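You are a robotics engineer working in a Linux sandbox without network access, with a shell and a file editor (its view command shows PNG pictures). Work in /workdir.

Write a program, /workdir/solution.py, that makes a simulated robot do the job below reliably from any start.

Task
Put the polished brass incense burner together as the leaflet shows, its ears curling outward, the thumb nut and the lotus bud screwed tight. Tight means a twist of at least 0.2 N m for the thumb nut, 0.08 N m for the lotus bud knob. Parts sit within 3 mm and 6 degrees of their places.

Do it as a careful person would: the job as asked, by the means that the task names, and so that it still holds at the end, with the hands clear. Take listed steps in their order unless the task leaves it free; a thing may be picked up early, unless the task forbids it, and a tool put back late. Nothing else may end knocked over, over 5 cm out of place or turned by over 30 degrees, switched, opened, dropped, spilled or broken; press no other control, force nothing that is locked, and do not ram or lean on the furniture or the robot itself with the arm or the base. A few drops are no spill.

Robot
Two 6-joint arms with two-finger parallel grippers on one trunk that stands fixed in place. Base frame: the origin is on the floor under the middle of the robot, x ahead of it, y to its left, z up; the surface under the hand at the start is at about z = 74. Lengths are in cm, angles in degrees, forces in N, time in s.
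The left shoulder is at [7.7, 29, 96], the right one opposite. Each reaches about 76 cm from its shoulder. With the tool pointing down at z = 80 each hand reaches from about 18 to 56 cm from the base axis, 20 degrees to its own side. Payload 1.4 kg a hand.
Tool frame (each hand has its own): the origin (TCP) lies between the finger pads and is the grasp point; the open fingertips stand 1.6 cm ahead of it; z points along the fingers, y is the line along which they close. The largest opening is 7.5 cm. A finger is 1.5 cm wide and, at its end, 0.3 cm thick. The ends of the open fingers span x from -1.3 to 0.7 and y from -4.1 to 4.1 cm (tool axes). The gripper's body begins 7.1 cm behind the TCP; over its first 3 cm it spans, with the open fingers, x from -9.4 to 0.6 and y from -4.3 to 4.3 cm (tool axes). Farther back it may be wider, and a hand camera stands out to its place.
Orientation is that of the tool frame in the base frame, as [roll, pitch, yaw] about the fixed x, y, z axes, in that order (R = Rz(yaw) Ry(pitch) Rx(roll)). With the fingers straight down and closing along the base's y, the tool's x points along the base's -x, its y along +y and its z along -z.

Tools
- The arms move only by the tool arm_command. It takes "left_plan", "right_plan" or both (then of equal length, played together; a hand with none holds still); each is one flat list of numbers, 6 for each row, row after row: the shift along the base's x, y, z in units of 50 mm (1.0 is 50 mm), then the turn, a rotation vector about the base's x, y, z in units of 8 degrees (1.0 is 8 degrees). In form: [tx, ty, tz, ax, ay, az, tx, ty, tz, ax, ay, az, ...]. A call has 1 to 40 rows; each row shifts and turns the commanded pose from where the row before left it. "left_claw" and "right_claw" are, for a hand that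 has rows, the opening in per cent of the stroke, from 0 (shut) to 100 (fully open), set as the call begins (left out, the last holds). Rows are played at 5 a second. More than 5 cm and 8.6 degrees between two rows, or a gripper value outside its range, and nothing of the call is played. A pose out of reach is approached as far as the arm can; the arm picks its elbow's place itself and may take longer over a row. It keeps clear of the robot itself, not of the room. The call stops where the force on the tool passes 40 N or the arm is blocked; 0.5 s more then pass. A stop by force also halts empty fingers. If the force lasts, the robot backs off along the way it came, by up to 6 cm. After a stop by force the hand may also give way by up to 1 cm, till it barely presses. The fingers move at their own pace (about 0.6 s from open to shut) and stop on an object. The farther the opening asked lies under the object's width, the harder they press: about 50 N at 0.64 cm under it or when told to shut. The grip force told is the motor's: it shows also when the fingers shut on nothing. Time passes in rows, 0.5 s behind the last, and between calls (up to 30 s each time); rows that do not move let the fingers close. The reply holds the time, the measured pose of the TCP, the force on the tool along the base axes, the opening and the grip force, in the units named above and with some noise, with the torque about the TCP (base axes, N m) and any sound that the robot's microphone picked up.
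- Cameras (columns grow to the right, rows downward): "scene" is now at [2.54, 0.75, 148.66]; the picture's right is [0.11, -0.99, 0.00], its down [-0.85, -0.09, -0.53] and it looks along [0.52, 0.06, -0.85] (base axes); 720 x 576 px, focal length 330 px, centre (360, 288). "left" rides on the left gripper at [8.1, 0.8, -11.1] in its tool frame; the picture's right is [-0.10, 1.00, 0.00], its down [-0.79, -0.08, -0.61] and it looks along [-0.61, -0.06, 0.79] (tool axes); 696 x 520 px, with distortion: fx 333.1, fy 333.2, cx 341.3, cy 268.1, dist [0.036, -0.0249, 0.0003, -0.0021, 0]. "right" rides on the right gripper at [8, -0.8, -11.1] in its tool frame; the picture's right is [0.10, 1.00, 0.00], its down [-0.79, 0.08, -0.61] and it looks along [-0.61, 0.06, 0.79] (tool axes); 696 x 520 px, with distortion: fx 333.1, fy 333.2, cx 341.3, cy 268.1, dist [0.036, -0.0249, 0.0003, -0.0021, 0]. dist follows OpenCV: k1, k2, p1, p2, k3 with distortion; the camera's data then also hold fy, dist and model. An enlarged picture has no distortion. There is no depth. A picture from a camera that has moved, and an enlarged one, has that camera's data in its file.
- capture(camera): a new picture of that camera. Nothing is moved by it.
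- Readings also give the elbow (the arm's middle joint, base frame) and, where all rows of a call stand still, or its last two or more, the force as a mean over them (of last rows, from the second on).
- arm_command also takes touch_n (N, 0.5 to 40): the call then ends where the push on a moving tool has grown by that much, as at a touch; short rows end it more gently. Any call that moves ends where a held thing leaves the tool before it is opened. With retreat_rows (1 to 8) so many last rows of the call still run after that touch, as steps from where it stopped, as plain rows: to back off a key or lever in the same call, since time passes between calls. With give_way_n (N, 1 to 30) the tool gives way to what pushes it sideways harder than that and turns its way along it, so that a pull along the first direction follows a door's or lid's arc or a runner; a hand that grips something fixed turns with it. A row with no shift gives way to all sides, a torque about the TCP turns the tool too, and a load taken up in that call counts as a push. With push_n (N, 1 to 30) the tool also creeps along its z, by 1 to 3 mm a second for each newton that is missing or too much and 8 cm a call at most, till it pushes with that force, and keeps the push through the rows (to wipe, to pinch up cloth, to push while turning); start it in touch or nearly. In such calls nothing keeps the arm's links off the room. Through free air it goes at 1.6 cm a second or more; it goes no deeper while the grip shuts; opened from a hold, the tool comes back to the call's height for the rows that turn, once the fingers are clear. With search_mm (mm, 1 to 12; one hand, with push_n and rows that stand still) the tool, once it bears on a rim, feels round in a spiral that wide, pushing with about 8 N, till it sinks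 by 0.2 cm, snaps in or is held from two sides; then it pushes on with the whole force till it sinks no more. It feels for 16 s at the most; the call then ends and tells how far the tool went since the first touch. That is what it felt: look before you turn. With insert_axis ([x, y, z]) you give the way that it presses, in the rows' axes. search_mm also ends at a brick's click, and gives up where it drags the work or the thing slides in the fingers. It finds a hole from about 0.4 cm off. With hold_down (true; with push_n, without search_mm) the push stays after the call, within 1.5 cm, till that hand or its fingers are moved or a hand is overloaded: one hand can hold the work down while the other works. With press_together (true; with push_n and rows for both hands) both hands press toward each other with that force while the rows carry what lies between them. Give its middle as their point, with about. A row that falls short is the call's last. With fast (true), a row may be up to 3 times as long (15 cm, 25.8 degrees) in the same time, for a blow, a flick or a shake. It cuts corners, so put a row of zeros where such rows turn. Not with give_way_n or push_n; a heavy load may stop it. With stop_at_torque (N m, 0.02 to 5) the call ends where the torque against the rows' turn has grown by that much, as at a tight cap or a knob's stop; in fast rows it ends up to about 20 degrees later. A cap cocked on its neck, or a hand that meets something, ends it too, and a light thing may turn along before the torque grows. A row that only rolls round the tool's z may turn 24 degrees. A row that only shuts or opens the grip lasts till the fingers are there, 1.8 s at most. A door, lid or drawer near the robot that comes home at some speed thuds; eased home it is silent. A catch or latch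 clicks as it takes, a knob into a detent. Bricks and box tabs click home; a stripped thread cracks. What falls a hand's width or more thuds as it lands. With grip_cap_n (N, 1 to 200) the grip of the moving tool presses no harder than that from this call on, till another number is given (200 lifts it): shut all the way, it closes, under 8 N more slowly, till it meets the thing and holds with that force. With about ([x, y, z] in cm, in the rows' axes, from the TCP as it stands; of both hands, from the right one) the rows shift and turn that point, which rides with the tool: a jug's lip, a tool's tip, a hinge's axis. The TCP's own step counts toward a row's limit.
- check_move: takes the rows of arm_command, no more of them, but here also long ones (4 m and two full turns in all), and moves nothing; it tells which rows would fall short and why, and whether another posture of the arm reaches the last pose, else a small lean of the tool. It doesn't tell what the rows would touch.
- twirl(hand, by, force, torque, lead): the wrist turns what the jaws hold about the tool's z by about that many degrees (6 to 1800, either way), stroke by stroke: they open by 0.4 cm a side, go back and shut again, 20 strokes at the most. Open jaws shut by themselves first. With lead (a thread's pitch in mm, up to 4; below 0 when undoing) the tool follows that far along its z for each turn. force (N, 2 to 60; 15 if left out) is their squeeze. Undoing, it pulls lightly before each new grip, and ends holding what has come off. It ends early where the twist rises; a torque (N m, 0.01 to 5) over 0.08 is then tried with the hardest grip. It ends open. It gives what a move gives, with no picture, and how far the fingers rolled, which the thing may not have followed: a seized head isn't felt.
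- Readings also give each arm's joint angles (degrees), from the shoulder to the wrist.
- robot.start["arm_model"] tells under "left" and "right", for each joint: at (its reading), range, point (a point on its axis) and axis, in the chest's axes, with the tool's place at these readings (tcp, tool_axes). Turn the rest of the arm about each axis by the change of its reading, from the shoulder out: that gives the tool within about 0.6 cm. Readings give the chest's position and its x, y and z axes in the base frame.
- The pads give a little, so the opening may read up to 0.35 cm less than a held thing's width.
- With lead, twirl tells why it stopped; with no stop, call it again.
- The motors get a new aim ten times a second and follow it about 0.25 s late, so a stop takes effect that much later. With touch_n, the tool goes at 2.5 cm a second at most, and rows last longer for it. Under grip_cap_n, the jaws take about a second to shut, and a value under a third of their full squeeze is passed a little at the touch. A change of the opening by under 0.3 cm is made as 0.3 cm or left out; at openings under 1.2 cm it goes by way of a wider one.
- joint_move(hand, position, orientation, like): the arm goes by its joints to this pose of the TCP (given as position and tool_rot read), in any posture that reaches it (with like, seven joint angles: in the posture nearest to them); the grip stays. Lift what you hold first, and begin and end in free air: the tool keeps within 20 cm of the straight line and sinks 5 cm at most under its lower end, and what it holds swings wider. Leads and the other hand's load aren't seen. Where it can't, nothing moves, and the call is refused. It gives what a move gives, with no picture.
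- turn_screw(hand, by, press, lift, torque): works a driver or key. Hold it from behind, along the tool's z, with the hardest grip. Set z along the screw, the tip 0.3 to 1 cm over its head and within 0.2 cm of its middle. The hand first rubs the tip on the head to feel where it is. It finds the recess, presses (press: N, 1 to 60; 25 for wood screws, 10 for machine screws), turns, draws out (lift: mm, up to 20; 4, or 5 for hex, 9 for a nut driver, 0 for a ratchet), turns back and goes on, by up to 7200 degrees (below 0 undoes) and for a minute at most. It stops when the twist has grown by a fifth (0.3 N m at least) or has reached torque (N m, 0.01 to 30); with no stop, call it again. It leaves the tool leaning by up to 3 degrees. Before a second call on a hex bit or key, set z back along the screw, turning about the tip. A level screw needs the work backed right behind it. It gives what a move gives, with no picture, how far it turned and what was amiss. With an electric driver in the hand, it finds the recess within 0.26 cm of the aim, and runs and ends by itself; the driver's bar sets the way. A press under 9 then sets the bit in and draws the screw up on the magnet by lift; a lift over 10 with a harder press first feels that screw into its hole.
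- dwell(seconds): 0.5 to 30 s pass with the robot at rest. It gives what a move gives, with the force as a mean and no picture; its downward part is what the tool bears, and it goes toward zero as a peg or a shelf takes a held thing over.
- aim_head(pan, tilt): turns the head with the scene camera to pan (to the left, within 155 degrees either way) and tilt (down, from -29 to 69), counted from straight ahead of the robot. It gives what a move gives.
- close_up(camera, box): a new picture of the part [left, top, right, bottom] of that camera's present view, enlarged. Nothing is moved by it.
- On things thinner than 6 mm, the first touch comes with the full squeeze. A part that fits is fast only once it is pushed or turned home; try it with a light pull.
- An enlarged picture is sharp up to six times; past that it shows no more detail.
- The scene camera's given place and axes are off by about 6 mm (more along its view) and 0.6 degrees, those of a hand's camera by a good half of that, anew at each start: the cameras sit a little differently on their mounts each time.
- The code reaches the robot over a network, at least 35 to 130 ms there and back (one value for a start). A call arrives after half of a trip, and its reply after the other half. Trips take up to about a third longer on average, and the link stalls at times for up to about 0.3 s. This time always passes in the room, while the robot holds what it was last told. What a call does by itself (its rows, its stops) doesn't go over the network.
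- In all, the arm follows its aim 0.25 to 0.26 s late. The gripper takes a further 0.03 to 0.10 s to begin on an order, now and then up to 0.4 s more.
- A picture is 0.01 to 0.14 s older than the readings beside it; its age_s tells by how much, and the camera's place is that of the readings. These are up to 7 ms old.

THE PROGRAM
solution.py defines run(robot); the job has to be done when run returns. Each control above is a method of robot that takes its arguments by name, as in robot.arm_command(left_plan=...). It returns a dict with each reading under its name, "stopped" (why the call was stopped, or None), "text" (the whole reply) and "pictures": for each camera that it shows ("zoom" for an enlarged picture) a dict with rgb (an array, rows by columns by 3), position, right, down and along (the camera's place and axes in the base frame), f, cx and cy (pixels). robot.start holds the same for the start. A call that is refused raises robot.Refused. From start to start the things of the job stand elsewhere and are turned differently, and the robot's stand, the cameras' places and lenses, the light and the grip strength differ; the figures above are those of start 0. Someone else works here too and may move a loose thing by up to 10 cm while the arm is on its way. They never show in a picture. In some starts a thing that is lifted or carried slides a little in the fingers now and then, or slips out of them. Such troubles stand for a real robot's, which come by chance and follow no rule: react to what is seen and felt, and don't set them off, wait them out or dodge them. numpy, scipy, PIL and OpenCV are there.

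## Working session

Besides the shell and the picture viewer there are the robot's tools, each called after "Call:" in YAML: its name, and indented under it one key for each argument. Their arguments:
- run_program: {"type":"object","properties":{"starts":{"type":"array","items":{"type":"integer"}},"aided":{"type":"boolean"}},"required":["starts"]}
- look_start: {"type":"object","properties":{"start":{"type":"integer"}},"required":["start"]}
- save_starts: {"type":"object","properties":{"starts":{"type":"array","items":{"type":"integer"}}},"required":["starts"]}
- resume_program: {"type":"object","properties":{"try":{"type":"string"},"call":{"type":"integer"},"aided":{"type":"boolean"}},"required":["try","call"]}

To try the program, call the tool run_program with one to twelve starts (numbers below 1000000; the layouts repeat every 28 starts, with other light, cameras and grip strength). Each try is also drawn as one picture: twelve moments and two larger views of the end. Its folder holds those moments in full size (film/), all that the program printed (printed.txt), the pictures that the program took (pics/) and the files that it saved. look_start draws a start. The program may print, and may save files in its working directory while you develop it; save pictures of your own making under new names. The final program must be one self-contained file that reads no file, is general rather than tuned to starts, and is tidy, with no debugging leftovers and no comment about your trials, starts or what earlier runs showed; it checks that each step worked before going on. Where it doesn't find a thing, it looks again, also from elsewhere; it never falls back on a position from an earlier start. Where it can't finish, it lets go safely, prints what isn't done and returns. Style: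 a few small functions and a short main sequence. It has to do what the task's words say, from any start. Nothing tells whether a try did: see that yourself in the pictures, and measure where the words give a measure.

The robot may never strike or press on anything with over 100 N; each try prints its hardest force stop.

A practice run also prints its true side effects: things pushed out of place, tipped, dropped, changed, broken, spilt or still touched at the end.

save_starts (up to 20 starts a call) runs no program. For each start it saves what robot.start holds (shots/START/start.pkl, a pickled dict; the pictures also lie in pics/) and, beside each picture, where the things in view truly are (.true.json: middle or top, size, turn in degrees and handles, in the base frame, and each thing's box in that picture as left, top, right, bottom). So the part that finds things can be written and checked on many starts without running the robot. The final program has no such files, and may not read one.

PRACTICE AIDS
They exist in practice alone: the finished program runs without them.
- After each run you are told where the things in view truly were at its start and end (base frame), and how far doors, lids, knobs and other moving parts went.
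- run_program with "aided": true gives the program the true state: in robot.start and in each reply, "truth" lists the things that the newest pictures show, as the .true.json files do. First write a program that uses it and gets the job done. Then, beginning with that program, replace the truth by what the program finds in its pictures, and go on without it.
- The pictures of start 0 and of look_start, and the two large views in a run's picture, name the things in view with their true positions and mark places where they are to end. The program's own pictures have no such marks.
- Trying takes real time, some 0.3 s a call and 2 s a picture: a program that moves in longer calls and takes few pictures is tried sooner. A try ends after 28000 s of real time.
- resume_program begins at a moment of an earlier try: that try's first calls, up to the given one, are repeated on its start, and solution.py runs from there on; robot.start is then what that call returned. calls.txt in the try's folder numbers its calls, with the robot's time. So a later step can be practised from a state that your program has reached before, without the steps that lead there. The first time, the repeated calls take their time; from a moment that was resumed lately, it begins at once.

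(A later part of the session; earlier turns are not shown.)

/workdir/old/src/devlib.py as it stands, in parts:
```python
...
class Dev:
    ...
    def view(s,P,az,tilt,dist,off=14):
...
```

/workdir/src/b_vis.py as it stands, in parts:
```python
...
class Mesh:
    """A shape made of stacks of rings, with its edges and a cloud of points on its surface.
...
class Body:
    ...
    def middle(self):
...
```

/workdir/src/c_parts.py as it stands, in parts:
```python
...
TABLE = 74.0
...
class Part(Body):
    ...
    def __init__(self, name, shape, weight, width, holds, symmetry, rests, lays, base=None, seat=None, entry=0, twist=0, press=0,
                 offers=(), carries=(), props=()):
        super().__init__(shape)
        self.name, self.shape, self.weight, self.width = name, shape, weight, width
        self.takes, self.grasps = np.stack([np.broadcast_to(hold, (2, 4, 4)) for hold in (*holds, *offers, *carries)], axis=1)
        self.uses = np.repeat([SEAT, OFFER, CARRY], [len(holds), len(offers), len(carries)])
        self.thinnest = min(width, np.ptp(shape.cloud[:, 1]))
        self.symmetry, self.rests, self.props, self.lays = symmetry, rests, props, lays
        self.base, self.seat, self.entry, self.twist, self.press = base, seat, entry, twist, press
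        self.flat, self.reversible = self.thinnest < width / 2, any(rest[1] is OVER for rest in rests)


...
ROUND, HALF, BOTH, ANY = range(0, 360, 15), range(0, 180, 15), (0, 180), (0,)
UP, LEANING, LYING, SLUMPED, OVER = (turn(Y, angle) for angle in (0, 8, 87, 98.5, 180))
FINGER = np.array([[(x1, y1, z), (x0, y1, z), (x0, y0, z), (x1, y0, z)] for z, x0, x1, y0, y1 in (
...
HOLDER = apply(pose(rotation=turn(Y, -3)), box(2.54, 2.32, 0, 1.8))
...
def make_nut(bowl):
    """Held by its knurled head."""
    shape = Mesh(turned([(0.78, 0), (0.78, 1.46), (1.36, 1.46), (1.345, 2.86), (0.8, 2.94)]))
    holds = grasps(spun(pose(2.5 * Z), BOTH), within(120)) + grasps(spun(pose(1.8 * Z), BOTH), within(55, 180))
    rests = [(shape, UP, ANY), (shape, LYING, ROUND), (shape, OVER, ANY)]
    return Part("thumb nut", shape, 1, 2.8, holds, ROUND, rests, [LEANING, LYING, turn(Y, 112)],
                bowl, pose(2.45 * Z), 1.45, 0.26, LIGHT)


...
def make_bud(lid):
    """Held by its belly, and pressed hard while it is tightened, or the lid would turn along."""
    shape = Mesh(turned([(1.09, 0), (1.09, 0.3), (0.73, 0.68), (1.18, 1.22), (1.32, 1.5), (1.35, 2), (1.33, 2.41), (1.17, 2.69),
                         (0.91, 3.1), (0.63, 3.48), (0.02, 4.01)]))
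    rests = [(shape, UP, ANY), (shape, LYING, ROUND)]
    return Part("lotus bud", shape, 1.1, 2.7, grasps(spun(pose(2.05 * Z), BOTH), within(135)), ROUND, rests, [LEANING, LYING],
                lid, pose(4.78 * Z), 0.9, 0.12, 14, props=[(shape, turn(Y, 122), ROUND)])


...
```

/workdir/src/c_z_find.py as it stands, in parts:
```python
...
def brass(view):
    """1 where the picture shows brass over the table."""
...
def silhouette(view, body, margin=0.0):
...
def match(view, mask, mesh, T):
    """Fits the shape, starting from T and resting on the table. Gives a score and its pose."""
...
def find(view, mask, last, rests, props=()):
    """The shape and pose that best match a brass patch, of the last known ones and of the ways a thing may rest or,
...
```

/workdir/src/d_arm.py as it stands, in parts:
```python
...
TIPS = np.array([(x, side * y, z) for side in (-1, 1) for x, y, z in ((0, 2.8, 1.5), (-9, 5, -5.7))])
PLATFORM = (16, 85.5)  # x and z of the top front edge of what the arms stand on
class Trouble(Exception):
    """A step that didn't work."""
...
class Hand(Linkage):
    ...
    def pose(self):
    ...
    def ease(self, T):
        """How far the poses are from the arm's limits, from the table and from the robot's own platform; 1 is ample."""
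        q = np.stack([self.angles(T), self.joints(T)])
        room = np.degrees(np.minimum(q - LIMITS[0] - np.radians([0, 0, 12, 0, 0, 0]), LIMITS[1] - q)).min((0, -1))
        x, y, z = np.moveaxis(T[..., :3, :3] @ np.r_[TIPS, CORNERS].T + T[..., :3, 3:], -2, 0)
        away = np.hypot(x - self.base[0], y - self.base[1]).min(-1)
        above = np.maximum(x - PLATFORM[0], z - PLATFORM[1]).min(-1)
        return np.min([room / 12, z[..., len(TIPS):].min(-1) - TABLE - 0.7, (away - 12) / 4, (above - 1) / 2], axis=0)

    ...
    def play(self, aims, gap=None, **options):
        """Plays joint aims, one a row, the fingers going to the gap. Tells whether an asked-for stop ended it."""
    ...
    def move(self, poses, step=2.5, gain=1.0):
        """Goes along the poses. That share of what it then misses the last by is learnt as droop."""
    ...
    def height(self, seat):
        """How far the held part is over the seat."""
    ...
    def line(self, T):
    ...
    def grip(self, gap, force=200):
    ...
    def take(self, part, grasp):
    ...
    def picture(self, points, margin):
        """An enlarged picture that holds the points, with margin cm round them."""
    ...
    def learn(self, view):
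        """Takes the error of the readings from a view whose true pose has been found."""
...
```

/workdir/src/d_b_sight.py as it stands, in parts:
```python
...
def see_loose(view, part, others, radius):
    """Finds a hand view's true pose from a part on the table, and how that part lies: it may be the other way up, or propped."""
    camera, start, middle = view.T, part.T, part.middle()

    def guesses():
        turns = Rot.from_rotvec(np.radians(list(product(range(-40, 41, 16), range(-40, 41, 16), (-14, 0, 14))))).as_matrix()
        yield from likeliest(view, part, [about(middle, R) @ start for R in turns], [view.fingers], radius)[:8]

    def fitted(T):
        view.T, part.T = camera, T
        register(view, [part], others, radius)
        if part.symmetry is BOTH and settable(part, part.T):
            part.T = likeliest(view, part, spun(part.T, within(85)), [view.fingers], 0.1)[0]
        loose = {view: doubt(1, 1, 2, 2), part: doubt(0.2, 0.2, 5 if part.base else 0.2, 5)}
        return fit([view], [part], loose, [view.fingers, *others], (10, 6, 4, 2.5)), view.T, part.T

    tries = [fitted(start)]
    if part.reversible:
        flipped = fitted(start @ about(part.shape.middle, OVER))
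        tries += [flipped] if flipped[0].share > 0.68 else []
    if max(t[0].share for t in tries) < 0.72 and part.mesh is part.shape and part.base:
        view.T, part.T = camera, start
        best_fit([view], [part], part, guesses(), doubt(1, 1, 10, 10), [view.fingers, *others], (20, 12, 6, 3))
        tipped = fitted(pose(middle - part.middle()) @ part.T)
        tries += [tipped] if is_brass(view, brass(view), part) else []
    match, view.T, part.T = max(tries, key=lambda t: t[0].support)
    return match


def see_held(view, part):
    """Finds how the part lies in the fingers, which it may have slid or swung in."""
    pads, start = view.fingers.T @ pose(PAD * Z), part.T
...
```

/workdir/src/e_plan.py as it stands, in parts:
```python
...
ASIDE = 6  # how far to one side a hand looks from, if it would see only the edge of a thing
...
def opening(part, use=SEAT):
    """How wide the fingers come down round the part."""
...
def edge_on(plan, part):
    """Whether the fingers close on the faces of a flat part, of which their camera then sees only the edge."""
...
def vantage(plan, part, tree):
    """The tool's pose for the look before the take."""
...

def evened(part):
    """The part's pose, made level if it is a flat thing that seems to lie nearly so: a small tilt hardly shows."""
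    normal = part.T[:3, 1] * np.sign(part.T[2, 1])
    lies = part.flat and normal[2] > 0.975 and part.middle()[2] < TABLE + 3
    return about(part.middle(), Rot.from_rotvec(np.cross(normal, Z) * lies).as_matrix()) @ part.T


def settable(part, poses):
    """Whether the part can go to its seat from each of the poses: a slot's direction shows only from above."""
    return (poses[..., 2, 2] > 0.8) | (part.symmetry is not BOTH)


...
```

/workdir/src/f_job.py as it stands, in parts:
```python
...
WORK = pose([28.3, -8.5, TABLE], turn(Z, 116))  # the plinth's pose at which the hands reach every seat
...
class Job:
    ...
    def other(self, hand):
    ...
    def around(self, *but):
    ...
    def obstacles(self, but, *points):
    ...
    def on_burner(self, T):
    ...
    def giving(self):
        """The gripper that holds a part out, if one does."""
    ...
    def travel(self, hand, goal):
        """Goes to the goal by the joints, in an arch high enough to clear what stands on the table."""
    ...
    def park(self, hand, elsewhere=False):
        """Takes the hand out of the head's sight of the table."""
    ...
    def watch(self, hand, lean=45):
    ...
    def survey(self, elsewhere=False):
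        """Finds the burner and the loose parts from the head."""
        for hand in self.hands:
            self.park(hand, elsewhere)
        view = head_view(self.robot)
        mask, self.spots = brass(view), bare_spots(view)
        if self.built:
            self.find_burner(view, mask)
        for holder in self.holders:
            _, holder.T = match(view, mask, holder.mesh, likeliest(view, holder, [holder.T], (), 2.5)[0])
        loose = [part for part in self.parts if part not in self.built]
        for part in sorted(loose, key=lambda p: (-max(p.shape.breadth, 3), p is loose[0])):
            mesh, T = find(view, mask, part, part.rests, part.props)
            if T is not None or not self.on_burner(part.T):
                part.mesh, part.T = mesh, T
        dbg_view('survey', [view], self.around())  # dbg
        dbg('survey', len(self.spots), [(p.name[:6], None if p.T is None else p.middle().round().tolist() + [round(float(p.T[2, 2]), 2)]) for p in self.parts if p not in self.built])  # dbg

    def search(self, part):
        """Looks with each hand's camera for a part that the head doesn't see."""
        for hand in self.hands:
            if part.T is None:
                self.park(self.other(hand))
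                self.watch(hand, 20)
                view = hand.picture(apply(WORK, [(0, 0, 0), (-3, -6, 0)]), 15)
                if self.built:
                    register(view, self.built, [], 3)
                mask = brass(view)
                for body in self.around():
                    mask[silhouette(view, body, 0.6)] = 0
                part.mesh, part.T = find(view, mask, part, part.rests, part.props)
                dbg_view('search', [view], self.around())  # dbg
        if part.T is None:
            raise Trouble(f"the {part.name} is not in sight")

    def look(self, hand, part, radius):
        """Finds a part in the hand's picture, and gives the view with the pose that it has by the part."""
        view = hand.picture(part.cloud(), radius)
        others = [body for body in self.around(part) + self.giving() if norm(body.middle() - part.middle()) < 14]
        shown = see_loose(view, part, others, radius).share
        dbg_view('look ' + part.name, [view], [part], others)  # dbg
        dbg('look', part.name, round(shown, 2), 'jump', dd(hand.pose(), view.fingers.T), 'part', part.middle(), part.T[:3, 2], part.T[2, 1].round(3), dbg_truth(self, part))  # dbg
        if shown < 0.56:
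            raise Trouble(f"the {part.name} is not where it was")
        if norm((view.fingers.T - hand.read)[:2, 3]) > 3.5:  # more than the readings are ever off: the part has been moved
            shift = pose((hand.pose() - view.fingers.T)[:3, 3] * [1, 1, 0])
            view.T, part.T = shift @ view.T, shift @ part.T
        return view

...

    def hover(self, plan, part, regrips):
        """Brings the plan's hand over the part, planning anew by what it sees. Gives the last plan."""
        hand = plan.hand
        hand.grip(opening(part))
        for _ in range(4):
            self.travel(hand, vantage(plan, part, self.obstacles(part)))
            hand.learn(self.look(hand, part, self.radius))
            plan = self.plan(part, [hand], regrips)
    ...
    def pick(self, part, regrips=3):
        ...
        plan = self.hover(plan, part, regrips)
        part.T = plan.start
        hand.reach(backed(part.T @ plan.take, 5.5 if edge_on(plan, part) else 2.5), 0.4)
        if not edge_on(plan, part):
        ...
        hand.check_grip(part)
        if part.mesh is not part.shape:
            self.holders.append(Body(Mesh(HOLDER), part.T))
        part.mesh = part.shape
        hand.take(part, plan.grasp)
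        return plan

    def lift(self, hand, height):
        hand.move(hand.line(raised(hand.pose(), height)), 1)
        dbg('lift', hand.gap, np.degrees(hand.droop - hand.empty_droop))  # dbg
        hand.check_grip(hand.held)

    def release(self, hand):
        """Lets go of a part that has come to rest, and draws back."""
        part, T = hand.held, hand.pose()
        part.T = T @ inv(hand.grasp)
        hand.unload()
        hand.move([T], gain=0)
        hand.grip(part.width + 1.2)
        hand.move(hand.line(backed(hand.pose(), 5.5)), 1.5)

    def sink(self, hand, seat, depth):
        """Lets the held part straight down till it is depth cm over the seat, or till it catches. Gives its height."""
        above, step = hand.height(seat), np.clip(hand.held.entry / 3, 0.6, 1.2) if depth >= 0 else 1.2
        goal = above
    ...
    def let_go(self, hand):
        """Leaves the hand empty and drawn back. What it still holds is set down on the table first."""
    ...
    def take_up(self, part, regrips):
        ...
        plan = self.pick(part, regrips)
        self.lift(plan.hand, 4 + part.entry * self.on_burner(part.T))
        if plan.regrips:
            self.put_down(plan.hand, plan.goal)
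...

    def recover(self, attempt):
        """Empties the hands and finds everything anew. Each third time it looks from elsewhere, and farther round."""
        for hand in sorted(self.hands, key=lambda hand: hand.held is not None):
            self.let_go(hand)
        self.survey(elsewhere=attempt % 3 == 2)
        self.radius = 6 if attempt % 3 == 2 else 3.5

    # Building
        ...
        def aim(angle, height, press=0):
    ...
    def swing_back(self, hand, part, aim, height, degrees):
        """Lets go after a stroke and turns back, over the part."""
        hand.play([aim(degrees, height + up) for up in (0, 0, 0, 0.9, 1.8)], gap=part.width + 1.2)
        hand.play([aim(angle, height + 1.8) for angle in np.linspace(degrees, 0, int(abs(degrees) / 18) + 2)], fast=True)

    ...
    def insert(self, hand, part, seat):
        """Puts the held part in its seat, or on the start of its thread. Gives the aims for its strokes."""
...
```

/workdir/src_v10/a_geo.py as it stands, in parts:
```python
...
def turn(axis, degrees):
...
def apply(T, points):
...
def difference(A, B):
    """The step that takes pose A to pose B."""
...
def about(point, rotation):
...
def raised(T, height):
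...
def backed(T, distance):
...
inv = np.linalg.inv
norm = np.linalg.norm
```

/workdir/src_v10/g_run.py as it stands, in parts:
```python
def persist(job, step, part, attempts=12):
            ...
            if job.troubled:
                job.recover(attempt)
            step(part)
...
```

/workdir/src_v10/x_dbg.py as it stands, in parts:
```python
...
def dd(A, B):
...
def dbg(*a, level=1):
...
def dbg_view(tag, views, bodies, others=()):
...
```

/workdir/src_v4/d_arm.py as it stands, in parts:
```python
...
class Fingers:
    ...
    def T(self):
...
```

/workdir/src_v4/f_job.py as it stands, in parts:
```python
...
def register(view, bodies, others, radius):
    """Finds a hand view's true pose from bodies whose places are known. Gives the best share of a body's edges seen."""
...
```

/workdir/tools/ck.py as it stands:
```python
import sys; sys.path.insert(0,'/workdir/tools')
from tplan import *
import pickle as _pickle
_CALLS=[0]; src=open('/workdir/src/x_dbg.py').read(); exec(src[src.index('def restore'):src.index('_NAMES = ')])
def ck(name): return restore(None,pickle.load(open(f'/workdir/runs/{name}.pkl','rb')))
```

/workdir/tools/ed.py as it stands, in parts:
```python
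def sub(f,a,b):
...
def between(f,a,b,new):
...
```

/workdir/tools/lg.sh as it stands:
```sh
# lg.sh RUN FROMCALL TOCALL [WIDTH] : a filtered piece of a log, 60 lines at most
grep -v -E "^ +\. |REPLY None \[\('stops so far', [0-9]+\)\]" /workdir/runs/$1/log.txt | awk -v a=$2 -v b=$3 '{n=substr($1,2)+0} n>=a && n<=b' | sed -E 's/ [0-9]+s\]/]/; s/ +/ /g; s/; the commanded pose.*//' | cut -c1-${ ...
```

```bash
cd /workdir && sh tools/lg.sh 049_start65 318 372 190; grep -h -B1 "lift" runs/04[6-9]*/log.txt | grep -A1 "grip .* ear 2\.[12]" | grep -v '^--' | paste - - | sed -E 's/\[[0-9]+ [0-9]+s\]//g; s/ +/ /g' | awk '{print}' | head -30
```

```text
[320] observe [0.72 0.75] [0.84 0.71] jump [-0.07 0.3 0.09 0.68 -0.37 0.36] slid 
[320] confirm [-0.05 0.04 0. 2.79 1.57 -1.15] 
[320] CHECKPOINT first_ear call 320
[320] plan second ear 0.79 left 0 use 0 [-29 63 56 7 19 -56] [-73 -6 135 9 -39 -96] [24. -3. 83.] [0. 0. 1.]
[324] look second ear 0.78 jump [ 0.18 -0.42 0.43 0.2 0.51 1.13] part [ 57.53 -10.08 77.89] [0.01 0.05 1. ] 0.013 
[324] plan second ear 0.79 left 0 use 0 [-28 63 57 5 21 -54] [-72 -6 138 5 -37 -94] [24. -3. 83.] [0. 0. 1.]
[326] look second ear 0.75 jump [ 0.08 -0.04 -0.03 0.1 0.17 -0.18] part [ 57.54 -10.08 77.89] [0.01 0.05 1. ] 0.013 
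[328] grip second ear 2.2 51.1 [ 0.03 -0.05 0.14 -0.11 -0.13 -0.09]
[329] lift 2.15 [ 0.03 -1.2 -0.72 -0.75 0.54 0.2 ]
[330] REPLY stopped in row 10 (left hand): the held thing left the tool
[330] AGAIN the left arm was stopped in row 10 (left hand): the held thing left the tool
[330] TROUBLE the left arm was stopped in row 10 (left hand): the held thing left the tool
[341] burner [-0.04 0.12 -0.04 0.2 -0.29 -1.57]
[341] survey 51 [('second', [53.0, -8.0, 75.0, 0.01]), ('lid', [33.0, -21.0, 78.0, 1.0]), ('lotus ', [43.0, -33.0, 76.0, 0.0])]
[341] plan second ear 0.7 right 1 use 2 [ 28 67 36 72 -11 -54] [ 39 65 40 64 -3 -11] [47. -4. 74.] [-0.6 0.8 0. ]
[344] look second ear 0.79 jump [ 0.57 -0.54 -0.97 2.7 -1.64 0.49] part [53.04 -7.54 74.79] [-0.95 0.31 -0. ] -1.0 
[344] plan second ear 0.68 right 1 use 2 [ 25 59 49 62 -21 -54] [ 38 52 63 47 -13 -29] [48. -3. 74.] [-0.9 0.5 0. ]
[346] look second ear 0.79 jump [ 0.16 0.13 0.28 -0.84 -0.05 -0.12] part [53.04 -7.54 74.79] [-0.95 0.3 -0. ] -1.0 
[350] grip second ear 2.15 50.9 [ 0.22 0.07 -0.21 0.49 -0.58 0.07]
[351] lift 2.15 [ 0.07 0.07 -0.23 0.02 -0.03 0.02]
[353] sink 2.01 [-0.08 0.04 2.08 0.06 0.14 0.13] 2.15
[354] sink 0.88 [-0.02 0.09 1.03 0.06 0.13 0.23] 2.15
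[355] sink -0.17 [ 0.21 0.36 0.1 0.51 -0.47 0.14] 2.15
[356] sink -1.1 [ 0.26 0.46 -0.58 0.61 -0.5 0.14] 2.15
[357] sink -1.78 [ 0.51 0.66 -0.62 1.19 -0.97 0.23] 2.15
[361] look second ear 0.9 jump [ 0.07 -0.27 0.9 -3.56 2.62 0.89] part [46.45 0.6 74.37] [-0.88 0.48 0.01] -0.999 
[361] plan second ear 0.7 right 0 use 1 [ 43 64 44 73 13 -103] [ 44 93 0 167 -25 -174] [24. -2. 83.] [-0. -0. 1.]
[364] look second ear 0.83 jump [-0.08 0.1 0.94 1.08 -0.17 0.93] part [46.7 1.25 74.32] [-0.87 0.5 0.02] -1.0 
[364] plan second ear 0.7 right 0 use 1 [ 43 67 42 74 13 -102] [ 44 94 0 167 -25 -173] [24. -2. 83.] [-0. -0. 1.]
[366] look second ear 0.89 jump [ 0.26 0.59 -0.32 -1.91 2.97 -0.02] part [46.67 1.22 74.25] [-0.87 0.49 -0.03] -0.999 
[371] grip second ear 0.8 50.7 [ 0.22 0.24 -0.03 0.19 -0.65 0.03]
[372] lift 0.78 [-0.01 -0.4 0.5 -0.32 0.05 -0.06]
[372] meeting 0.77 0.77 (array([47., 0., 87.]), array([ 41., 34., 73., 49., 2., -80.]))
 grip first ear 2.22 54.1 [ 0.04 -0.01 0.22 -0.01 -0.04 0.03]	 lift 2.22 [-0.06 -0.16 -0.43 0.44 -0.11 -0.06]
 grip second ear 2.22 53.4 [ 0.02 -0. 0.03 0.12 0.12 -0.14]	 lift 2.22 [-0.01 -0.41 -0.02 0.27 -0.06 0.17]
 grip first ear 2.2 52.3 [-0.01 -0.15 0.14 -0.28 0.01 -0.17]	 lift 2.2 [-0.03 -0.62 -0.24 0.3 0.08 -0.09]
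 grip second ear 2.22 52.0 [ 0.17 -0.03 0.02 0.05 0.02 -0.11]	 lift 2.22 [-0.01 -0.03 -0.13 -0.17 -0.05 0.15]
 grip first ear 2.22 52.5 [ 0.04 0.04 0.02 -0.05 -0.14 0.04]	 lift 2.22 [ 0.02 -0.19 -0.16 0.54 0.09 0.02]
 grip second ear 2.22 53.1 [-0.06 -0.04 0.09 0.02 0.08 0.11]	 lift 2.22 [ 0.05 -0.52 0.25 -0.2 0.16 -0.03]
 grip first ear 2.2 59.1 [ 0.01 -0.08 0.16 -0. -0.04 -0.06]	 lift 2.2 [ 0.06 -0.4 -0.17 0.36 -0.1 -0.17]
 grip second ear 2.2 59.0 [ 0.01 -0.07 -0.02 0.29 0.13 0.06]	 lift 2.2 [ 0.09 -0.37 0.4 -0.32 0.07 0.11]
 grip first ear 2.19 55.0 [-0.08 -0.02 0.09 -0.05 -0.06 0.01]	 lift 2.19 [ 0.03 -0.42 0.36 -0.45 0.03 -0.03]
 grip second ear 2.19 54.8 [ 0.08 0.02 0.09 -0.07 -0.1 -0.16]	 lift 2.19 [ 0.08 -0.39 0.27 -0.6 0.1 0.27]
 grip first ear 2.21 50.3 [-0.01 0.07 0.06 0.01 0.14 -0.04]	 lift 2.21 [ 0.02 -0.17 0.28 -0.39 -0.03 0.21]
 grip second ear 2.21 50.3 [-0.05 -0.18 0.1 0.07 0.04 -0.16]	 lift 2.21 [ 0. -0.64 0.4 -0.05 -0.03 0.11]
 grip first ear 2.22 57.2 [-0.07 0.1 -0.06 0.39 0.2 0.08]	 lift 2.22 [ 0.03 -0.38 0.55 -0.5 0.09 0.17]
 grip second ear 2.19 57.1 [-0.01 -0.08 0.17 -0.25 -0.04 -0.08]	 lift 2.19 [ 0.03 -0.41 -0.03 -0.01 0.21 -0.07]
 grip first ear 2.21 51.8 [ 0.05 0.08 0.21 0.11 -0.13 0.03]	 lift 2.21 [-0.05 -0.08 -0.32 0.22 -0.06 -0.05]
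 grip second ear 2.21 52.2 [-0.05 -0.04 0.05 -0.27 0.31 -0.07]	 lift 2.21 [-0.1 -0.43 0.04 -0.27 0.13 -0.13]
 grip first ear 2.23 54.0 [-0.06 -0.02 0.04 -0.16 -0.07 -0.1 ]	 lift 2.23 [-0.12 -0.21 0.11 0.11 -0.06 -0.14]
 grip second ear 2.21 54.5 [ 0.03 -0.16 0.05 -0.02 0.07 0.13]	 lift 2.21 [-0.05 -0.21 -0.18 0.3 0.01 -0.26]
 grip first ear 2.24 56.5 [-0.16 -0.09 -0.13 -0.24 0.11 -0.21]	 lift 2.24 [ 0.05 -0.35 -0.32 0.43 -0.01 0.08]
 grip second ear 2.21 56.6 [ 0.1 0.07 0.02 -0.07 -0.09 0.05]	 lift 2.21 [ 0.03 -0.25 -0.38 0.21 0.05 0.02]
 grip first ear 2.21 60.2 [0.01 0.08 0.03 0.02 0.1 0.11]	 lift 2.21 [ 0.03 -0.42 -0.11 0.16 0.01 0.09]
 grip second ear 2.24 59.6 [-0.11 0.06 -0.04 0.31 0.18 0.08]	 lift 2.24 [ 0.1 -0.22 0.52 -0.61 -0.03 -0.01]
 grip first ear 2.21 60.3 [ 0.06 -0.03 -0.03 0.22 -0.16 0.21]	 lift 2.21 [ 0.05 -0.24 0.26 -0.48 -0.15 -0.21]
 grip second ear 2.21 59.8 [ 0.12 0.02 0.09 -0.15 -0.21 -0.07]	 lift 2.21 [ 0.04 0.17 0.13 -0.01 0.28 0.07]
 grip first ear 2.24 53.3 [-0.11 -0.01 -0.01 0.01 0.37 -0.25]	 lift 2.24 [-0.06 -0.09 0.37 -0.31 -0.15 0.02]
 grip second ear 2.2 53.0 [-0.03 -0.02 0.12 0.21 0.06 -0.06]	 lift 2.2 [ 0.01 -0.64 0.69 -0.39 0.13 0.07]
 grip first ear 2.23 56.7 [-0.09 -0.02 -0.04 0.05 0.17 -0.09]	 lift 2.23 [-0.03 -0.66 0.34 -0.1 0.07 -0.03]
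 grip second ear 2.21 56.7 [-0.03 0.01 0.07 0.27 0.32 -0.15]	 lift 2.21 [-0.15 -0.34 -0.03 -0.03 -0.21 0.17]
 grip first ear 2.21 59.1 [-0.07 -0.05 -0.08 -0.14 0.18 -0. ]	 lift 2.21 [-0.03 -0.18 -0.33 0.15 0.03 0.11]
 grip second ear 2.24 59.1 [-0.09 0.01 -0.06 0.02 0.19 0.02]	 lift 2.24 [ 0.04 -0.41 0.38 -0.18 0. -0.11]
```

```bash
cd /workdir && cat tools/tbud.py; cat tools/tplan.py; cat tools/tpitch.py
```

```text
"""early stand-up of the bud, then plans of the other parts, from the bowl checkpoints"""
import sys; sys.path.insert(0,'/workdir/tools')
from ck import *
builtins.dbg=lambda *a,level=1: None
runs=sorted(glob.glob('/workdir/runs/0[34][0-9]_start*/ck_bowl.pkl'))
R=float(sys.argv[2])
for f in runs[int(sys.argv[1])::2]:
    job=ck(f[len('/workdir/runs/'):-4]); bud=job.parts[-1]
    if bud.T is None or abs(bud.T[2,2])>0.3: continue
    out=[f[14:25],bud.middle().round()]
    spots=job.spots
    if R:
      job.spots=[s for s in spots if abs(s[1])<=40 and norm(s-job.plinth.T[:3,3])>R]
      for r in (2,1,1):
        if abs(bud.T[2,2])<0.3:
            try: plan=job.plan(bud,job.hands,r)
            except Trouble as e: out.append(str(e)); break
            out.append((round(float(plan.merit),2),plan.hand.side[0],plan.regrips,plan.goal[:2,3].round().tolist()))
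            bud.T=settled(bud,plan.goal); job.spots=[s for s in job.spots if norm(s-bud.middle())>8]
    out.append('|'); job.spots=spots
    for p in job.parts[3:7]:
        try: plan=job.plan(p,job.hands); out.append((round(float(plan.merit),2),plan.regrips))
        except Trouble as e: out.append(str(e)); break
        if p.mesh is not p.shape: job.holders.append(Body(Mesh(HOLDER),p.T))
        p.T=job.seats(p)[0] if plan.regrips else plan.goal; p.mesh=p.shape; job.built.append(p)
    print(*out,flush=True)
import sys; sys.path.insert(0,'/workdir/tools')
from dv import *
class R: pass
def mkjob(n,upto):
    r=R(); r.start=pickle.load(open(f'/workdir/shots/{n}/start.pkl','rb')); job=Job(r)
    for p,T in zip(job.parts,pickle.load(open(f'/workdir/cache/parts{n}.pkl','rb'))):
        p.T=T; p.mesh=p.rests[0][0]
    job.spots=[p for p in np.mgrid[26:48:5,-50:51:5,TABLE:TABLE+1].reshape(3,-1).T if (p[0]<37 or p[1]<-38) and -46<p[1]<46]
    job.plinth_miss()
    if upto: job.parts[0].T=WORK; job.built=[job.parts[0]]
    for p in job.parts[1:upto]:
        if p.mesh is not p.shape: job.holders.append(Body(Mesh(HOLDER),p.T))
        p.T=min(job.seats(p),key=lambda T:norm(difference(T,p.T)[3:])); p.mesh=p.shape; job.built.append(p)
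    for h in job.hands:
        h.read=job.lookout(h) if upto else aimed([26,44*np.sign(h.base[1]),98],30*np.sign(h.base[1])); h.aim=h.angles(h.read)
    return job
def chain(job,p):
    for _ in range(5):
        t=time.time()
        try: plan=job.plan(p,job.hands)
        except Trouble as e: print('   ',e); return
        if time.time()-t>3: print(f'    {time.time()-t:.1f}s')
        if plan.regrips==0: return
        p.T=settled(p,plan.goal)
if __name__=='__main__':
  for k in map(int,sys.argv[1].split(',')):
    for n in (map(int,sys.argv[2].split(',')) if len(sys.argv)>2 else range(12)):
        job=mkjob(n,k); p=job.parts[k]; print(n,p.middle().round(),p.T[:3,2].round(1),end=' '); chain(job,p)
import sys; sys.path.insert(0,'/workdir/tools')
from ck import *
from collections import defaultdict
S=defaultdict(list)
for run in sorted(glob.glob('/workdir/runs/04[789]_start*')):
    if not os.path.exists(run+'/ck_survey.pkl'): continue
    job=ck(os.path.basename(run)+'/ck_survey'); rows=[]
    for f in sorted(glob.glob(run+'/d*_look_*.pkl')+glob.glob(run+'/d*_observe_*.pkl')):
        d=pickle.load(open(f,'rb')); name=os.path.basename(f)[5:-4]
        for k,(T,read,_,_,call,fg) in enumerate(d['views']):
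            h=min(job.hands,key=lambda h:norm(inv(fg[0])@T-h.mount)); F=fg[0]; Fr=read@inv(h.mount)
            e=(difference(Fr,F).reshape(2,3)@h.facing(Fr)).ravel(); e[3:]=np.degrees(e[3:]); q=np.degrees(h.angles(Fr))
            B=d['bodies'][0][1]
            tag=name.replace('first','').replace('second','')+(' side' if k else '')
            if name.startswith('look') and ('bud' in name or 'nut' in name) and abs(B[2,2])<0.4: tag+=' lying '+('cam-down' if F[2,0]<-0.4 else 'heel-down' if F[2,0]>0.4 else 'plumb')
            rows.append((h.side,tag,e,q))
    for side in ('left','right'):
        ref=[r[2] for r in rows if r[0]==side and r[1].startswith('observe') and ('nut' in r[1] or 'bowl' in r[1] or 'stem' in r[1]) and 'side' not in r[1]]
        if not ref: continue
        for s,tag,e,q in rows:
            if s==side: S[side,tag].append(np.r_[e-np.median(ref,0),q[1:4].sum()])
for k in sorted(S):
    a=np.array(S[k]); print(k[0][0],k[1][:34].ljust(34),len(a),'z %.1f+-%.1f'%(a[:,2].mean(),a[:,2].std()),'rot',a[:,3:6].mean(0).round(1),'sd',a[:,3:6].std(0).round(1),'pitch %d'%a[:,6].mean())
```

```bash
cd /workdir && export OMP_NUM_THREADS=1 && (python3 tools/tbud.py 0 1 > /tmp/b0.txt & python3 tools/tbud.py 1 1 > /tmp/b1.txt; wait) && cat > /tmp/e.py <<'EOF'
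import sys; sys.path.insert(0,'/workdir/tools')
from ed import *
sub('c_parts.py','for angle in (0, 8, 87, 98.5, 180))','for angle in (0, 15, 90, 98.5, 180))')
sub('d_arm.py','z[..., len(TIPS):].min(-1) - TABLE - 0.7, (away - 12) / 4, (above - 1) / 2], axis=0)','(lowest - TABLE - 0.7) / 2.5, (away - 12) / 4, (above - 1) / 2], axis=0)')
sub('d_arm.py','''        above = np.maximum(x - PLATFORM[0], z - PLATFORM[1]).min(-1)
''','''        above, lowest = np.maximum(x - PLATFORM[0], z - PLATFORM[1]).min(-1), z[..., len(TIPS):].min(-1)
''')
between('e_plan.py','def evened(part):','def settable','''def evened(part):
    """The part's pose, made level or plumb if it is a small thing on the table that seems nearly so: its tilt hardly shows."""
    axis = part.T[:3, 1 if part.flat else 2]
    tilt = (np.degrees(np.arccos(np.clip(axis[2], -1, 1))) + 45) % 90 - 45
    rests = (part.flat or part.small) and abs(tilt) < 13 and part.middle()[2] < TABLE + 3.3
    return about(part.middle(), turn(np.cross(axis, Z), tilt * rests)) @ part.T


''')
sub('c_parts.py','''        self.flat, self.reversible = self.thinnest < width / 2, any(rest[1] is OVER for rest in rests)''',
'''        self.flat, self.small = self.thinnest < width / 2, shape.size < 5
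        self.reversible = any(rest[1] is OVER for rest in rests)''')
sub('d_b_sight.py','''    match, view.T, part.T = max(tries, key=lambda t: t[0].support)
    return match
''','''    match, view.T, part.T = max(tries, key=lambda t: t[0].support)
    if part.small:  # it tells where the camera is, but not how it is turned
        back = about(part.middle(), camera[:3, :3] @ view.T[:3, :3].T)
        view.T, part.T = back @ view.T, back @ part.T
    return match
''')
EOF
python3 /tmp/e.py;  (python3 tools/tbud.py 0 1 > /tmp/c0.txt & python3 tools/tbud.py 1 1 > /tmp/c1.txt; wait); for k in 0 1; do paste -d'\n' /tmp/b$k.txt /tmp/c$k.txt | cut -c1-200 | head -24; done
```

```text
030_start0/ [ 59. -33.  76.] (1.01, 'r', 1, [46.0, -35.0]) | (0.65, 0) (1.2, 0) (0.76, 0) (1.2, 0)
030_start0/ [ 59. -33.  76.] (0.9, 'r', 1, [46.0, -36.0]) | (0.65, 0) (1.2, 0) (0.76, 0) (1.2, 0)
030_start12 [ 42. -16.  76.] (1.2, 'r', 2, [43.0, -24.0]) (1.19, 'r', 1, [31.0, -25.0]) | (0.65, 0) (0.48, 0) (1.2, 0) (1.2, 0)
030_start12 [ 42. -16.  76.] (0.77, 'r', 2, [43.0, -24.0]) (0.77, 'r', 1, [31.0, -25.0]) | (0.65, 0) (0.48, 0) (1.2, 0) (1.2, 0)
030_start4/ [ 41. -19.  76.] (0.99, 'r', 2, [43.0, -24.0]) (0.99, 'r', 1, [31.0, -30.0]) | (0.65, 0) (0.88, 0) (1.2, 0) (1.2, 0)
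030_start4/ [ 41. -19.  76.] (0.77, 'r', 2, [43.0, -24.0]) (0.77, 'r', 1, [31.0, -25.0]) | (0.65, 0) (0.88, 0) (1.2, 0) (1.2, 0)
030_start7/ [ 46. -15.  76.] (1.2, 'r', 2, [46.0, -23.0]) (1.2, 'r', 1, [46.0, -35.0]) | (0.65, 0) (0.79, 0) (0.94, 0) (1.2, 0)
030_start7/ [ 46. -15.  76.] (0.77, 'r', 2, [46.0, -23.0]) (0.77, 'r', 1, [36.0, -30.0]) | (0.65, 0) (0.79, 0) (0.94, 0) (1.2, 0)
037_start14 [ 51. -27.  76.] (1.11, 'r', 2, [46.0, -38.0]) (1.11, 'r', 1, [36.0, -40.0]) | (1.2, 1) (0.88, 0) (0.67, 0) (1.2, 0)
037_start14 [ 51. -27.  76.] (0.77, 'r', 2, [46.0, -12.0]) (0.77, 'l', 1, [26.0, 10.0]) | (1.2, 1) (0.88, 0) (0.67, 0) (1.2, 0)
037_start20 [ 43. -19.  76.] (1.01, 'r', 2, [48.0, -24.0]) (1.01, 'r', 1, [46.0, -35.0]) | (0.65, 0) (1.2, 0) (0.96, 0) (1.2, 0)
037_start20 [ 43. -19.  76.] (0.6, 'r', 1, [41.0, -26.0]) | (0.65, 0) (1.2, 0) (0.96, 0) (1.2, 0)
047_start22 [ 46. -21.  76.] (0.68, 'r', 1, [41.0, -30.0]) | (0.65, 0) (0.84, 0) (1.2, 0) (1.2, 0)
047_start22 [ 46. -21.  76.] (0.6, 'r', 1, [46.0, -31.0]) | (0.65, 0) (0.84, 0) (1.2, 0) (1.2, 0)
047_start26 [ 54. -10.  76.] (0.86, 'r', 2, [46.0, 8.0]) (1.2, 'l', 1, [46.0, 0.0]) | (0.65, 0) (0.96, 0) (0.49, 0) (1.2, 0)
047_start26 [ 54. -10.  76.] (0.77, 'r', 2, [47.0, -2.0]) (0.77, 'l', 1, [26.0, 10.0]) | (0.65, 0) (0.96, 0) (0.49, 0) (1.2, 0)
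048_start29 [ 43. -15.  76.] (1.07, 'r', 2, [29.0, -24.0]) (1.07, 'r', 1, [46.0, -30.0]) | (0.65, 0) (1.2, 0) (0.87, 0) (1.2, 0)
048_start29 [ 43. -15.  76.] (0.77, 'r', 2, [36.0, -23.0]) (0.77, 'r', 1, [31.0, -35.0]) | (0.65, 0) (1.2, 0) (0.87, 0) (1.2, 0)
048_start31 [ 44. -11.  76.] (0.76, 'r', 1, [41.0, -20.0]) | (0.65, 0) (1.2, 0) (0.82, 0) (1.2, 0)
048_start31 [ 44. -11.  76.] (0.76, 'r', 1, [41.0, -20.0]) | (0.65, 0) (1.2, 0) (0.82, 0) (1.2, 0)
048_start33 [ 46. -21.  76.] (0.94, 'r', 1, [41.0, -30.0]) | (1.2, 1) (0.64, 0) (1.16, 0) (1.2, 0)
048_start33 [ 46. -21.  76.] (0.87, 'r', 1, [41.0, -29.0]) | (1.2, 1) (0.64, 0) (1.16, 0) (1.2, 0)
048_start40 [ 42. -17.  76.] (1.2, 'r', 2, [43.0, -24.0]) (1.18, 'r', 1, [31.0, -25.0]) | (0.65, 0) (1.2, 0) (1.02, 0) (1.2, 0)
048_start40 [ 42. -17.  76.] (0.77, 'r', 2, [43.0, -24.0]) (0.77, 'r', 1, [31.0, -30.0]) | (0.65, 0) (1.2, 0) (1.02, 0) (1.2, 0)
030_start11 [ 45. -24.  76.] (0.9, 'r', 1, [36.0, -30.0]) | (0.65, 0) (0.79, 0) (0.91, 0) (1.2, 0)
030_start11 [ 45. -24.  76.] (0.9, 'r', 1, [36.0, -30.0]) | (0.65, 0) (0.79, 0) (0.91, 0) (1.2, 0)
030_start2/ [ 45. -21.  76.] (1.2, 'r', 2, [36.0, -28.0]) (1.2, 'r', 1, [41.0, -40.0]) | (0.49, 2) (0.79, 0) (1.2, 0) (1.2, 0)
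030_start2/ [ 45. -21.  76.] (0.77, 'r', 2, [36.0, -23.0]) (0.77, 'r', 1, [31.0, -35.0]) | (0.76, 2) (0.79, 0) (1.2, 0) (1.2, 0)
030_start5/ [ 45. -21.  76.] (0.93, 'r', 1, [36.0, -30.0]) | (1.2, 1) (1.01, 0) (1.2, 0) (1.2, 0)
030_start5/ [ 45. -21.  76.] (0.9, 'r', 1, [41.0, -29.0]) | (1.2, 1) (1.01, 0) (1.2, 0) (1.2, 0)
030_start9/ [ 54. -14.  76.] (0.27, 'r', 2, [48.0, -30.0]) (1.02, 'r', 1, [36.0, -35.0]) | (0.65, 0) (1.02, 0) (0.76, 0) (1.2, 0)
030_start9/ [ 54. -14.  76.] (0.37, 'r', 2, [48.0, -30.0]) (0.77, 'r', 1, [36.0, -30.0]) | (0.65, 0) (1.02, 0) (0.76, 0) (1.2, 0)
037_start15 [ 43. -10.  76.] (1.2, 'r', 2, [46.0, -18.0]) (0.99, 'r', 1, [41.0, -30.0]) | (0.65, 0) (1.2, 0) (0.87, 0) (1.2, 0)
037_start15 [ 43. -10.  76.] (0.77, 'r', 2, [46.0, -18.0]) (0.77, 'r', 1, [46.0, -29.0]) | (0.65, 0) (1.2, 0) (0.87, 0) (1.2, 0)
037_start19 [ 42. -20.  76.] (0.67, 'l', 1, [41.0, 0.0]) | (0.65, 0) (1.2, 0) (0.84, 0) (1.2, 0)
037_start19 [ 42. -20.  76.] (0.66, 'l', 1, [26.0, 10.0]) | (0.65, 0) (1.2, 0) (0.84, 0) (1.2, 0)
037_start21 [ 39. -24.  76.] (0.49, 'r', 1, [31.0, -25.0]) | (0.65, 0) (0.5, 0) (1.17, 0) (1.2, 0)
037_start21 [ 39. -24.  76.] (0.62, 'r', 1, [31.0, -25.0]) | (0.65, 0) (0.5, 0) (1.17, 0) (1.2, 0)
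047_start25 [ 48. -33.  76.] (0.87, 'r', 2, [46.0, -38.0]) (0.87, 'r', 1, [36.0, -40.0]) | (0.4, 0) (0.91, 0) (0.82, 0) (1.2, 0)
047_start25 [ 48. -33.  76.] (0.77, 'r', 2, [42.0, -38.0]) (0.77, 'r', 1, [31.0, -40.0]) | (0.39, 0) (0.91, 0) (0.82, 0) (1.2, 0)
047_start27 [ 47. -22.  76.] (0.9, 'r', 2, [48.0, -30.0]) (0.9, 'r', 1, [36.0, -30.0]) | (0.65, 0) (0.41, 0) (0.8, 0) (1.2, 0)
047_start27 [ 47. -22.  76.] (0.77, 'r', 2, [48.0, -30.0]) (0.77, 'r', 1, [36.0, -30.0]) | (0.65, 0) (0.41, 0) (0.8, 0) (1.2, 0)
048_start28 [ 60. -32.  76.] (0.99, 'r', 1, [46.0, -35.0]) | (0.65, 0) (1.2, 0) (0.82, 0) (1.2, 0)
048_start28 [ 60. -32.  76.] (0.89, 'r', 1, [46.0, -31.0]) | (0.65, 0) (1.2, 0) (0.82, 0) (1.2, 0)
048_start30 [ 44. -20.  76.] (1.2, 'r', 2, [36.0, -28.0]) (1.2, 'r', 1, [41.0, -40.0]) | (0.65, 0) (0.81, 0) (1.2, 0) (1.2, 0)
048_start30 [ 44. -20.  76.] (0.77, 'r', 2, [36.0, -23.0]) (0.77, 'r', 1, [31.0, -35.0]) | (0.65, 0) (0.81, 0) (1.2, 0) (1.2, 0)
048_start32 [ 42. -19.  76.] (0.93, 'r', 2, [43.0, -24.0]) (0.93, 'r', 1, [31.0, -25.0]) | (0.65, 0) (0.81, 0) (1.2, 0) (1.2, 0)
048_start32 [ 42. -19.  76.] (0.77, 'r', 2, [43.0, -24.0]) (0.77, 'r', 1, [31.0, -25.0]) | (0.65, 0) (0.81, 0) (1.2, 0) (1.2, 0)
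```

```bash
cd /workdir && cat > /tmp/e.py <<'EOF'
import sys; sys.path.insert(0,'/workdir/tools')
from ed import *
sub('c_parts.py','''UP, LEANING, LYING, SLUMPED, OVER = (turn(Y, angle) for angle in (0, 15, 90, 98.5, 180))''','''UP, LYING, SLUMPED, OVER = (turn(Y, angle) for angle in (0, 90, 98.5, 180))''')
sub('c_parts.py','''rests, [LEANING, LYING, turn(Y, 112)],''','''rests, [turn(Y, 10), LYING, turn(Y, 112)],''')
sub('c_parts.py','''ROUND, rests, [LEANING, LYING],''','''ROUND, rests, [turn(Y, 15), LYING],''')
EOF
python3 /tmp/e.py; sh tools/lg.sh 049_start57 98 170 230
```

```text
[98] observe [0.83 0.72] [0.75 0.78] jump [ 0.15 -0.18 0.04 0.1 -0.35 0. ] slid 
[98] confirm [ 0.04 0.02 -0.11 0.78 0.35 -0.04] 
[98] CHECKPOINT bowl call 98
[98] plan lotus bud 0.62 left 1 use 0 [-43 69 36 59 42 74] [-18 35 115 35 36 -73] [26. 10. 74.] [-0.1 -0.1 1. ]
[102] look lotus bud 0.76 jump [-0.43 0.52 -0.16 1.26 -1.03 1.8 ] part [ 41.01 -13.11 75.66] [0.51 0.86 0.04] -0.034 
[102] plan lotus bud 0.26 left 1 use 0 [-42 73 28 64 44 77] [-17 37 112 38 38 -71] [26. 10. 74.] [-0.1 -0.1 1. ]
[105] look lotus bud 0.62 jump [ 0.33 0.31 0.04 -0.02 -0. 1.33] part [ 41.14 -13.2 75.66] [0.57 0.82 0.04] -0.024 
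[108] held up [-0.08 3.75 0.94 2.58 -6.17 -0.45] [-42.97 89.09 12. 86.92 42.22 83.45] [-3.2, 2.0, 13.9] [ 39.31 -14.47 76.42]
[108] TROUBLE the left arm is held up on its way
[117] burner [0.04 0.19 0. 0. 0. 0.31]
[117] survey 54 [('thumb ', None), ('first ', [56.0, -5.0, 78.0, 1.0]), ('second', [56.0, -14.0, 78.0, 1.0]), ('lid', [44.0, -3.0, 77.0, 1.0]), ('lotus ', [50.0, -17.0, 76.0, -0.07])]
[117] plan lotus bud 0.78 right 2 use 0 [19 47 73 45 14 42] [13 44 80 58 28 94] [ 46. -23. 75.] [ 0.2 -1. 0.1]
[120] look lotus bud 0.42 jump [ 0.24 0.73 -1.2 -0.49 -2.26 -4.28] part [ 49.82 -16.9 75.71] [ 0.79 -0.4 -0.47] -0.614 
[120] TROUBLE the lotus bud is not where it was
[132] burner [-0.03 0.1 0. 0. 0. 0.17]
[132] survey 54 [('thumb ', [38.0, -13.0, 76.0, -0.03]), ('first ', [56.0, -5.0, 78.0, 1.0]), ('second', [56.0, -14.0, 78.0, 1.0]), ('lid', [44.0, -3.0, 77.0, 1.0]), ('lotus ', [50.0, -17.0, 76.0, -0.36])]
[132] plan thumb nut 0.16 right 2 use 0 [ 19 26 118 10 -27 -42] [ 9 29 112 8 4 8] [ 47. -25. 75.] [-1. 0. 0.1]
[136] look thumb nut 0.59 jump [-2. -3.01 4.67 -1.12 1.72 -6.81] part [ 38.19 -12.75 75.69] [-0.3 -0.78 0.55] 0.375 
[136] plan thumb nut 1.2 right 1 use 0 [ 19 42 101 17 -36 -36] [ 8 56 69 65 -1 1] [ 41. -25. 74.] [-0.1 0. 1. ]
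[138] look thumb nut 0.71 jump [ 1.36 1.15 -1.67 -4.09 2.58 0.97] part [40.17 -9.75 75.67] [-0.31 -0.78 0.54] 0.376 
[138] plan thumb nut 1.2 right 1 use 0 [ 17 38 106 18 -37 -37] [ 6 45 89 59 -5 -1] [ 36. -25. 74.] [-0.1 0. 1. ]
[142] look thumb nut 0.79 jump [ 0.62 0.56 0.05 -3.3 1.2 -0.48] part [40.3 -9.71 75.78] [-0.16 -0.71 0.68] -0.287 
[146] grip thumb nut 0.0 39.1 [ 2.31 0.87 1.62 1.71 -5.6 1.01]
[147] no grip 0.0 38.8 [-0.2, -4.0, 15.9]
[147] TROUBLE the thumb nut is not in the fingers
[156] burner [ 0.01 -0.11 0. 0. 0. -0.22]
[156] survey 53 [('thumb ', [49.0, -15.0, 76.0, 1.0]), ('first ', [56.0, -4.0, 78.0, 1.0]), ('second', [55.0, -13.0, 78.0, 0.99]), ('lid', [44.0, -2.0, 77.0, 1.0]), ('lotus ', [36.0, -16.0, 76.0, -0.01])]
[156] plan thumb nut 0.69 right 0 use 0 [ 20 46 81 47 -8 -78] [ 47 10 115 49 -8 -90] [29. -8. 82.] [0. 0. 1.]
[159] look thumb nut 0.87 jump [-2.36 -0.65 -3.08 8.04 -4.42 6.65] part [ 48.69 -15.46 75.8 ] [-0. 0. 1.] -0.003 
[159] plan thumb nut 0.65 right 0 use 0 [ 22 52 60 67 -1 -84] [ 50 16 100 65 -2 -96] [29. -8. 82.] [0. 0. 1.]
[161] look thumb nut 0.85 jump [-0.04 0.15 -0.07 0.43 -0.08 -0.41] part [ 48.69 -15.46 75.8 ] [-0. 0. 1.] -0.002 
[161] plan thumb nut 0.65 right 0 use 0 [ 22 53 60 68 -1 -83] [ 50 16 100 65 -1 -96] [29. -8. 82.] [0. 0. 1.]
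[163] look thumb nut 0.87 jump [-0.05 0.04 -0. -0.47 -0.12 0.31] part [ 48.69 -15.46 75.8 ] [-0.01 0. 1. ] -0.005 
[165] grip thumb nut 2.63 57.0 [-0.01 0.08 -0.13 0.02 0.12 0.03]
[166] lift 2.63 [-0.09 0.12 0.17 -0.1 -0.12 -0.19]
```

```bash
cd /workdir && export OMP_NUM_THREADS=1 && cat > /tmp/e.py <<'EOF'
import sys; sys.path.insert(0,'/workdir/tools')
from ed import *
F='f_job.py'
sub(F,'''        for part in sorted(loose, key=lambda p: (-max(p.shape.breadth, 3), p is loose[0])):
''','''        stays = {part: 0 if part.T is None else match(view, mask, part.mesh, part.T)[0] for part in loose}
        for part in sorted(loose, key=lambda p: (max(p.shape.breadth, 3), stays[p]), reverse=True):
''')
between(F,'''    def search(self, part):''','''    def look(self''','''    def search(self, part, anyway=False):
        """Looks with each hand's camera for a part that the head doesn't see."""
        for hand in self.hands * (part.T is None or anyway):
            self.park(self.other(hand))
            self.watch(hand, 20)
            view = hand.picture(apply(WORK, [(0, 0, 0), (-3, -6, 0)]), 15)
            if self.built:
                register(view, self.built, [], 3)
            mask = brass(view)
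            for body in self.around():
                mask[silhouette(view, body, 0.6)] = 0
            mesh, T = find(view, mask, Body(part.shape), part.rests, part.props)
            dbg_view('search', [view], self.around() + [Body(mesh, T)] * (T is not None))  # dbg
            if T is not None:
                part.mesh, part.T = mesh, T
                return
        if part.T is None:
            raise Trouble(f"the {part.name} is not in sight")

''')
between(F,'''    def hover(self''','''        part.T = plan.start
''','''    def hover(self, part, regrips):
        """Brings the free hand that is better placed over the part, planning anew by what it sees. Gives the last plan."""
        free = [hand for hand in self.hands if not hand.held]
        plan = self.plan(part, free, regrips)
        for _ in range(5):
            hand = plan.hand
            if not self.giving():
                self.park(self.other(hand))
            hand.grip(opening(part))
            self.travel(hand, vantage(plan, part, self.obstacles(part)))
            hand.learn(self.look(hand, part, self.radius))
            plan = self.plan(part, [hand], regrips)
            if plan.merit < 0.35:
                plan = self.plan(part, free, regrips)
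            off = difference(hand.pose(), backed(plan.start @ plan.take, 5.5))
            if plan.hand is hand and norm(off[:3]) < 2.5 + ASIDE * edge_on(plan, part) and norm(off[3:]) < 0.25:
                return plan
        raise Trouble(f"the hand doesn't come to rest over the {part.name}")

    def pick(self, part, regrips=3):
        """Grips the part. Gives the plan."""
        self.search(part)
        plan = self.hover(part, regrips)
        hand = plan.hand
''')
sub(F,'''        if part.mesh is not part.shape:
            self.holders.append(Body(Mesh(HOLDER), part.T))
        part.mesh = part.shape
        hand.take(part, plan.grasp)
        return plan
''','''        hand.take(part, plan.grasp)
        return plan

    def draw_out(self, hand):
        """Rights the held ear, which leans in its holder, and draws it out. If it jams and the board weighs the hand down,
        it is let down again and tried at another lean."""
        part, ear = hand.held, hand.pose() @ inv(hand.grasp)
        self.holders.append(Body(Mesh(HOLDER), part.T))
        part.mesh = part.shape
        for lean in (-3, -1, -5):
            T = ear @ about(0.9 * Z, turn(Y, lean)) @ hand.grasp
            hand.move([T], gain=0)
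            hand.move(hand.line(raised(T, 2.6)), 0.6, gain=0)
            dbg('draw', dd(T, hand.pose()))  # dbg
            if (hand.pose() - T)[2, 3] > 1.7:
                return
        hand.move([T], gain=0)
        self.release(hand)
        raise Trouble(f"the {part.name} jams in its holder")
''')
sub(F,'''        self.lift(plan.hand, 4 + part.entry * self.on_burner(part.T))
''','''        if part.mesh is not part.shape:
            self.draw_out(plan.hand)
        self.lift(plan.hand, part.T[2, 3] + 4 + part.entry * self.on_burner(part.T) - plan.hand.height(pose()))
''')
sub(F,'''    def recover(self, attempt):
        """Empties the hands and finds everything anew. Each third time it looks from elsewhere, and farther round."""
        for hand in sorted(self.hands, key=lambda hand: hand.held is not None):
            self.let_go(hand)
        self.survey(elsewhere=attempt % 3 == 2)
        self.radius = 6 if attempt % 3 == 2 else 3.5
''','''    def recover(self, part, thorough):
        """Empties the hands and finds everything anew. If thorough, it looks from elsewhere, and farther round."""
        for hand in sorted(self.hands, key=lambda hand: hand.held is not None):
            self.let_go(hand)
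        self.survey(elsewhere=thorough)
        self.radius = 6 if thorough else 3.5
        if thorough and self.on_burner(part.T):
            self.search(part, anyway=True)
''')
sub(F,'gap=part.width + 1.2)\n        hand.play([aim(angle, height + 1.8)','gap=part.width + 1.6)\n        hand.play([aim(angle, height + 1.8)')
sub('g_run.py','job.recover(attempt)','job.recover(part, thorough=attempt % 3 == 2)')
EOF
python3 /tmp/e.py; grep -n "part.mesh" src/f_job.py
```

```text
134:        stays = {part: 0 if part.T is None else match(view, mask, part.mesh, part.T)[0] for part in loose}
138:                part.mesh, part.T = mesh, T
156:                part.mesh, part.T = mesh, T
186:        seen = Body(part.mesh, part.T)
250:        part.mesh = part.shape
328:        if part.mesh is not part.shape:
524:            self.placed, part.mesh, part.T = None, part.shape, seat
```

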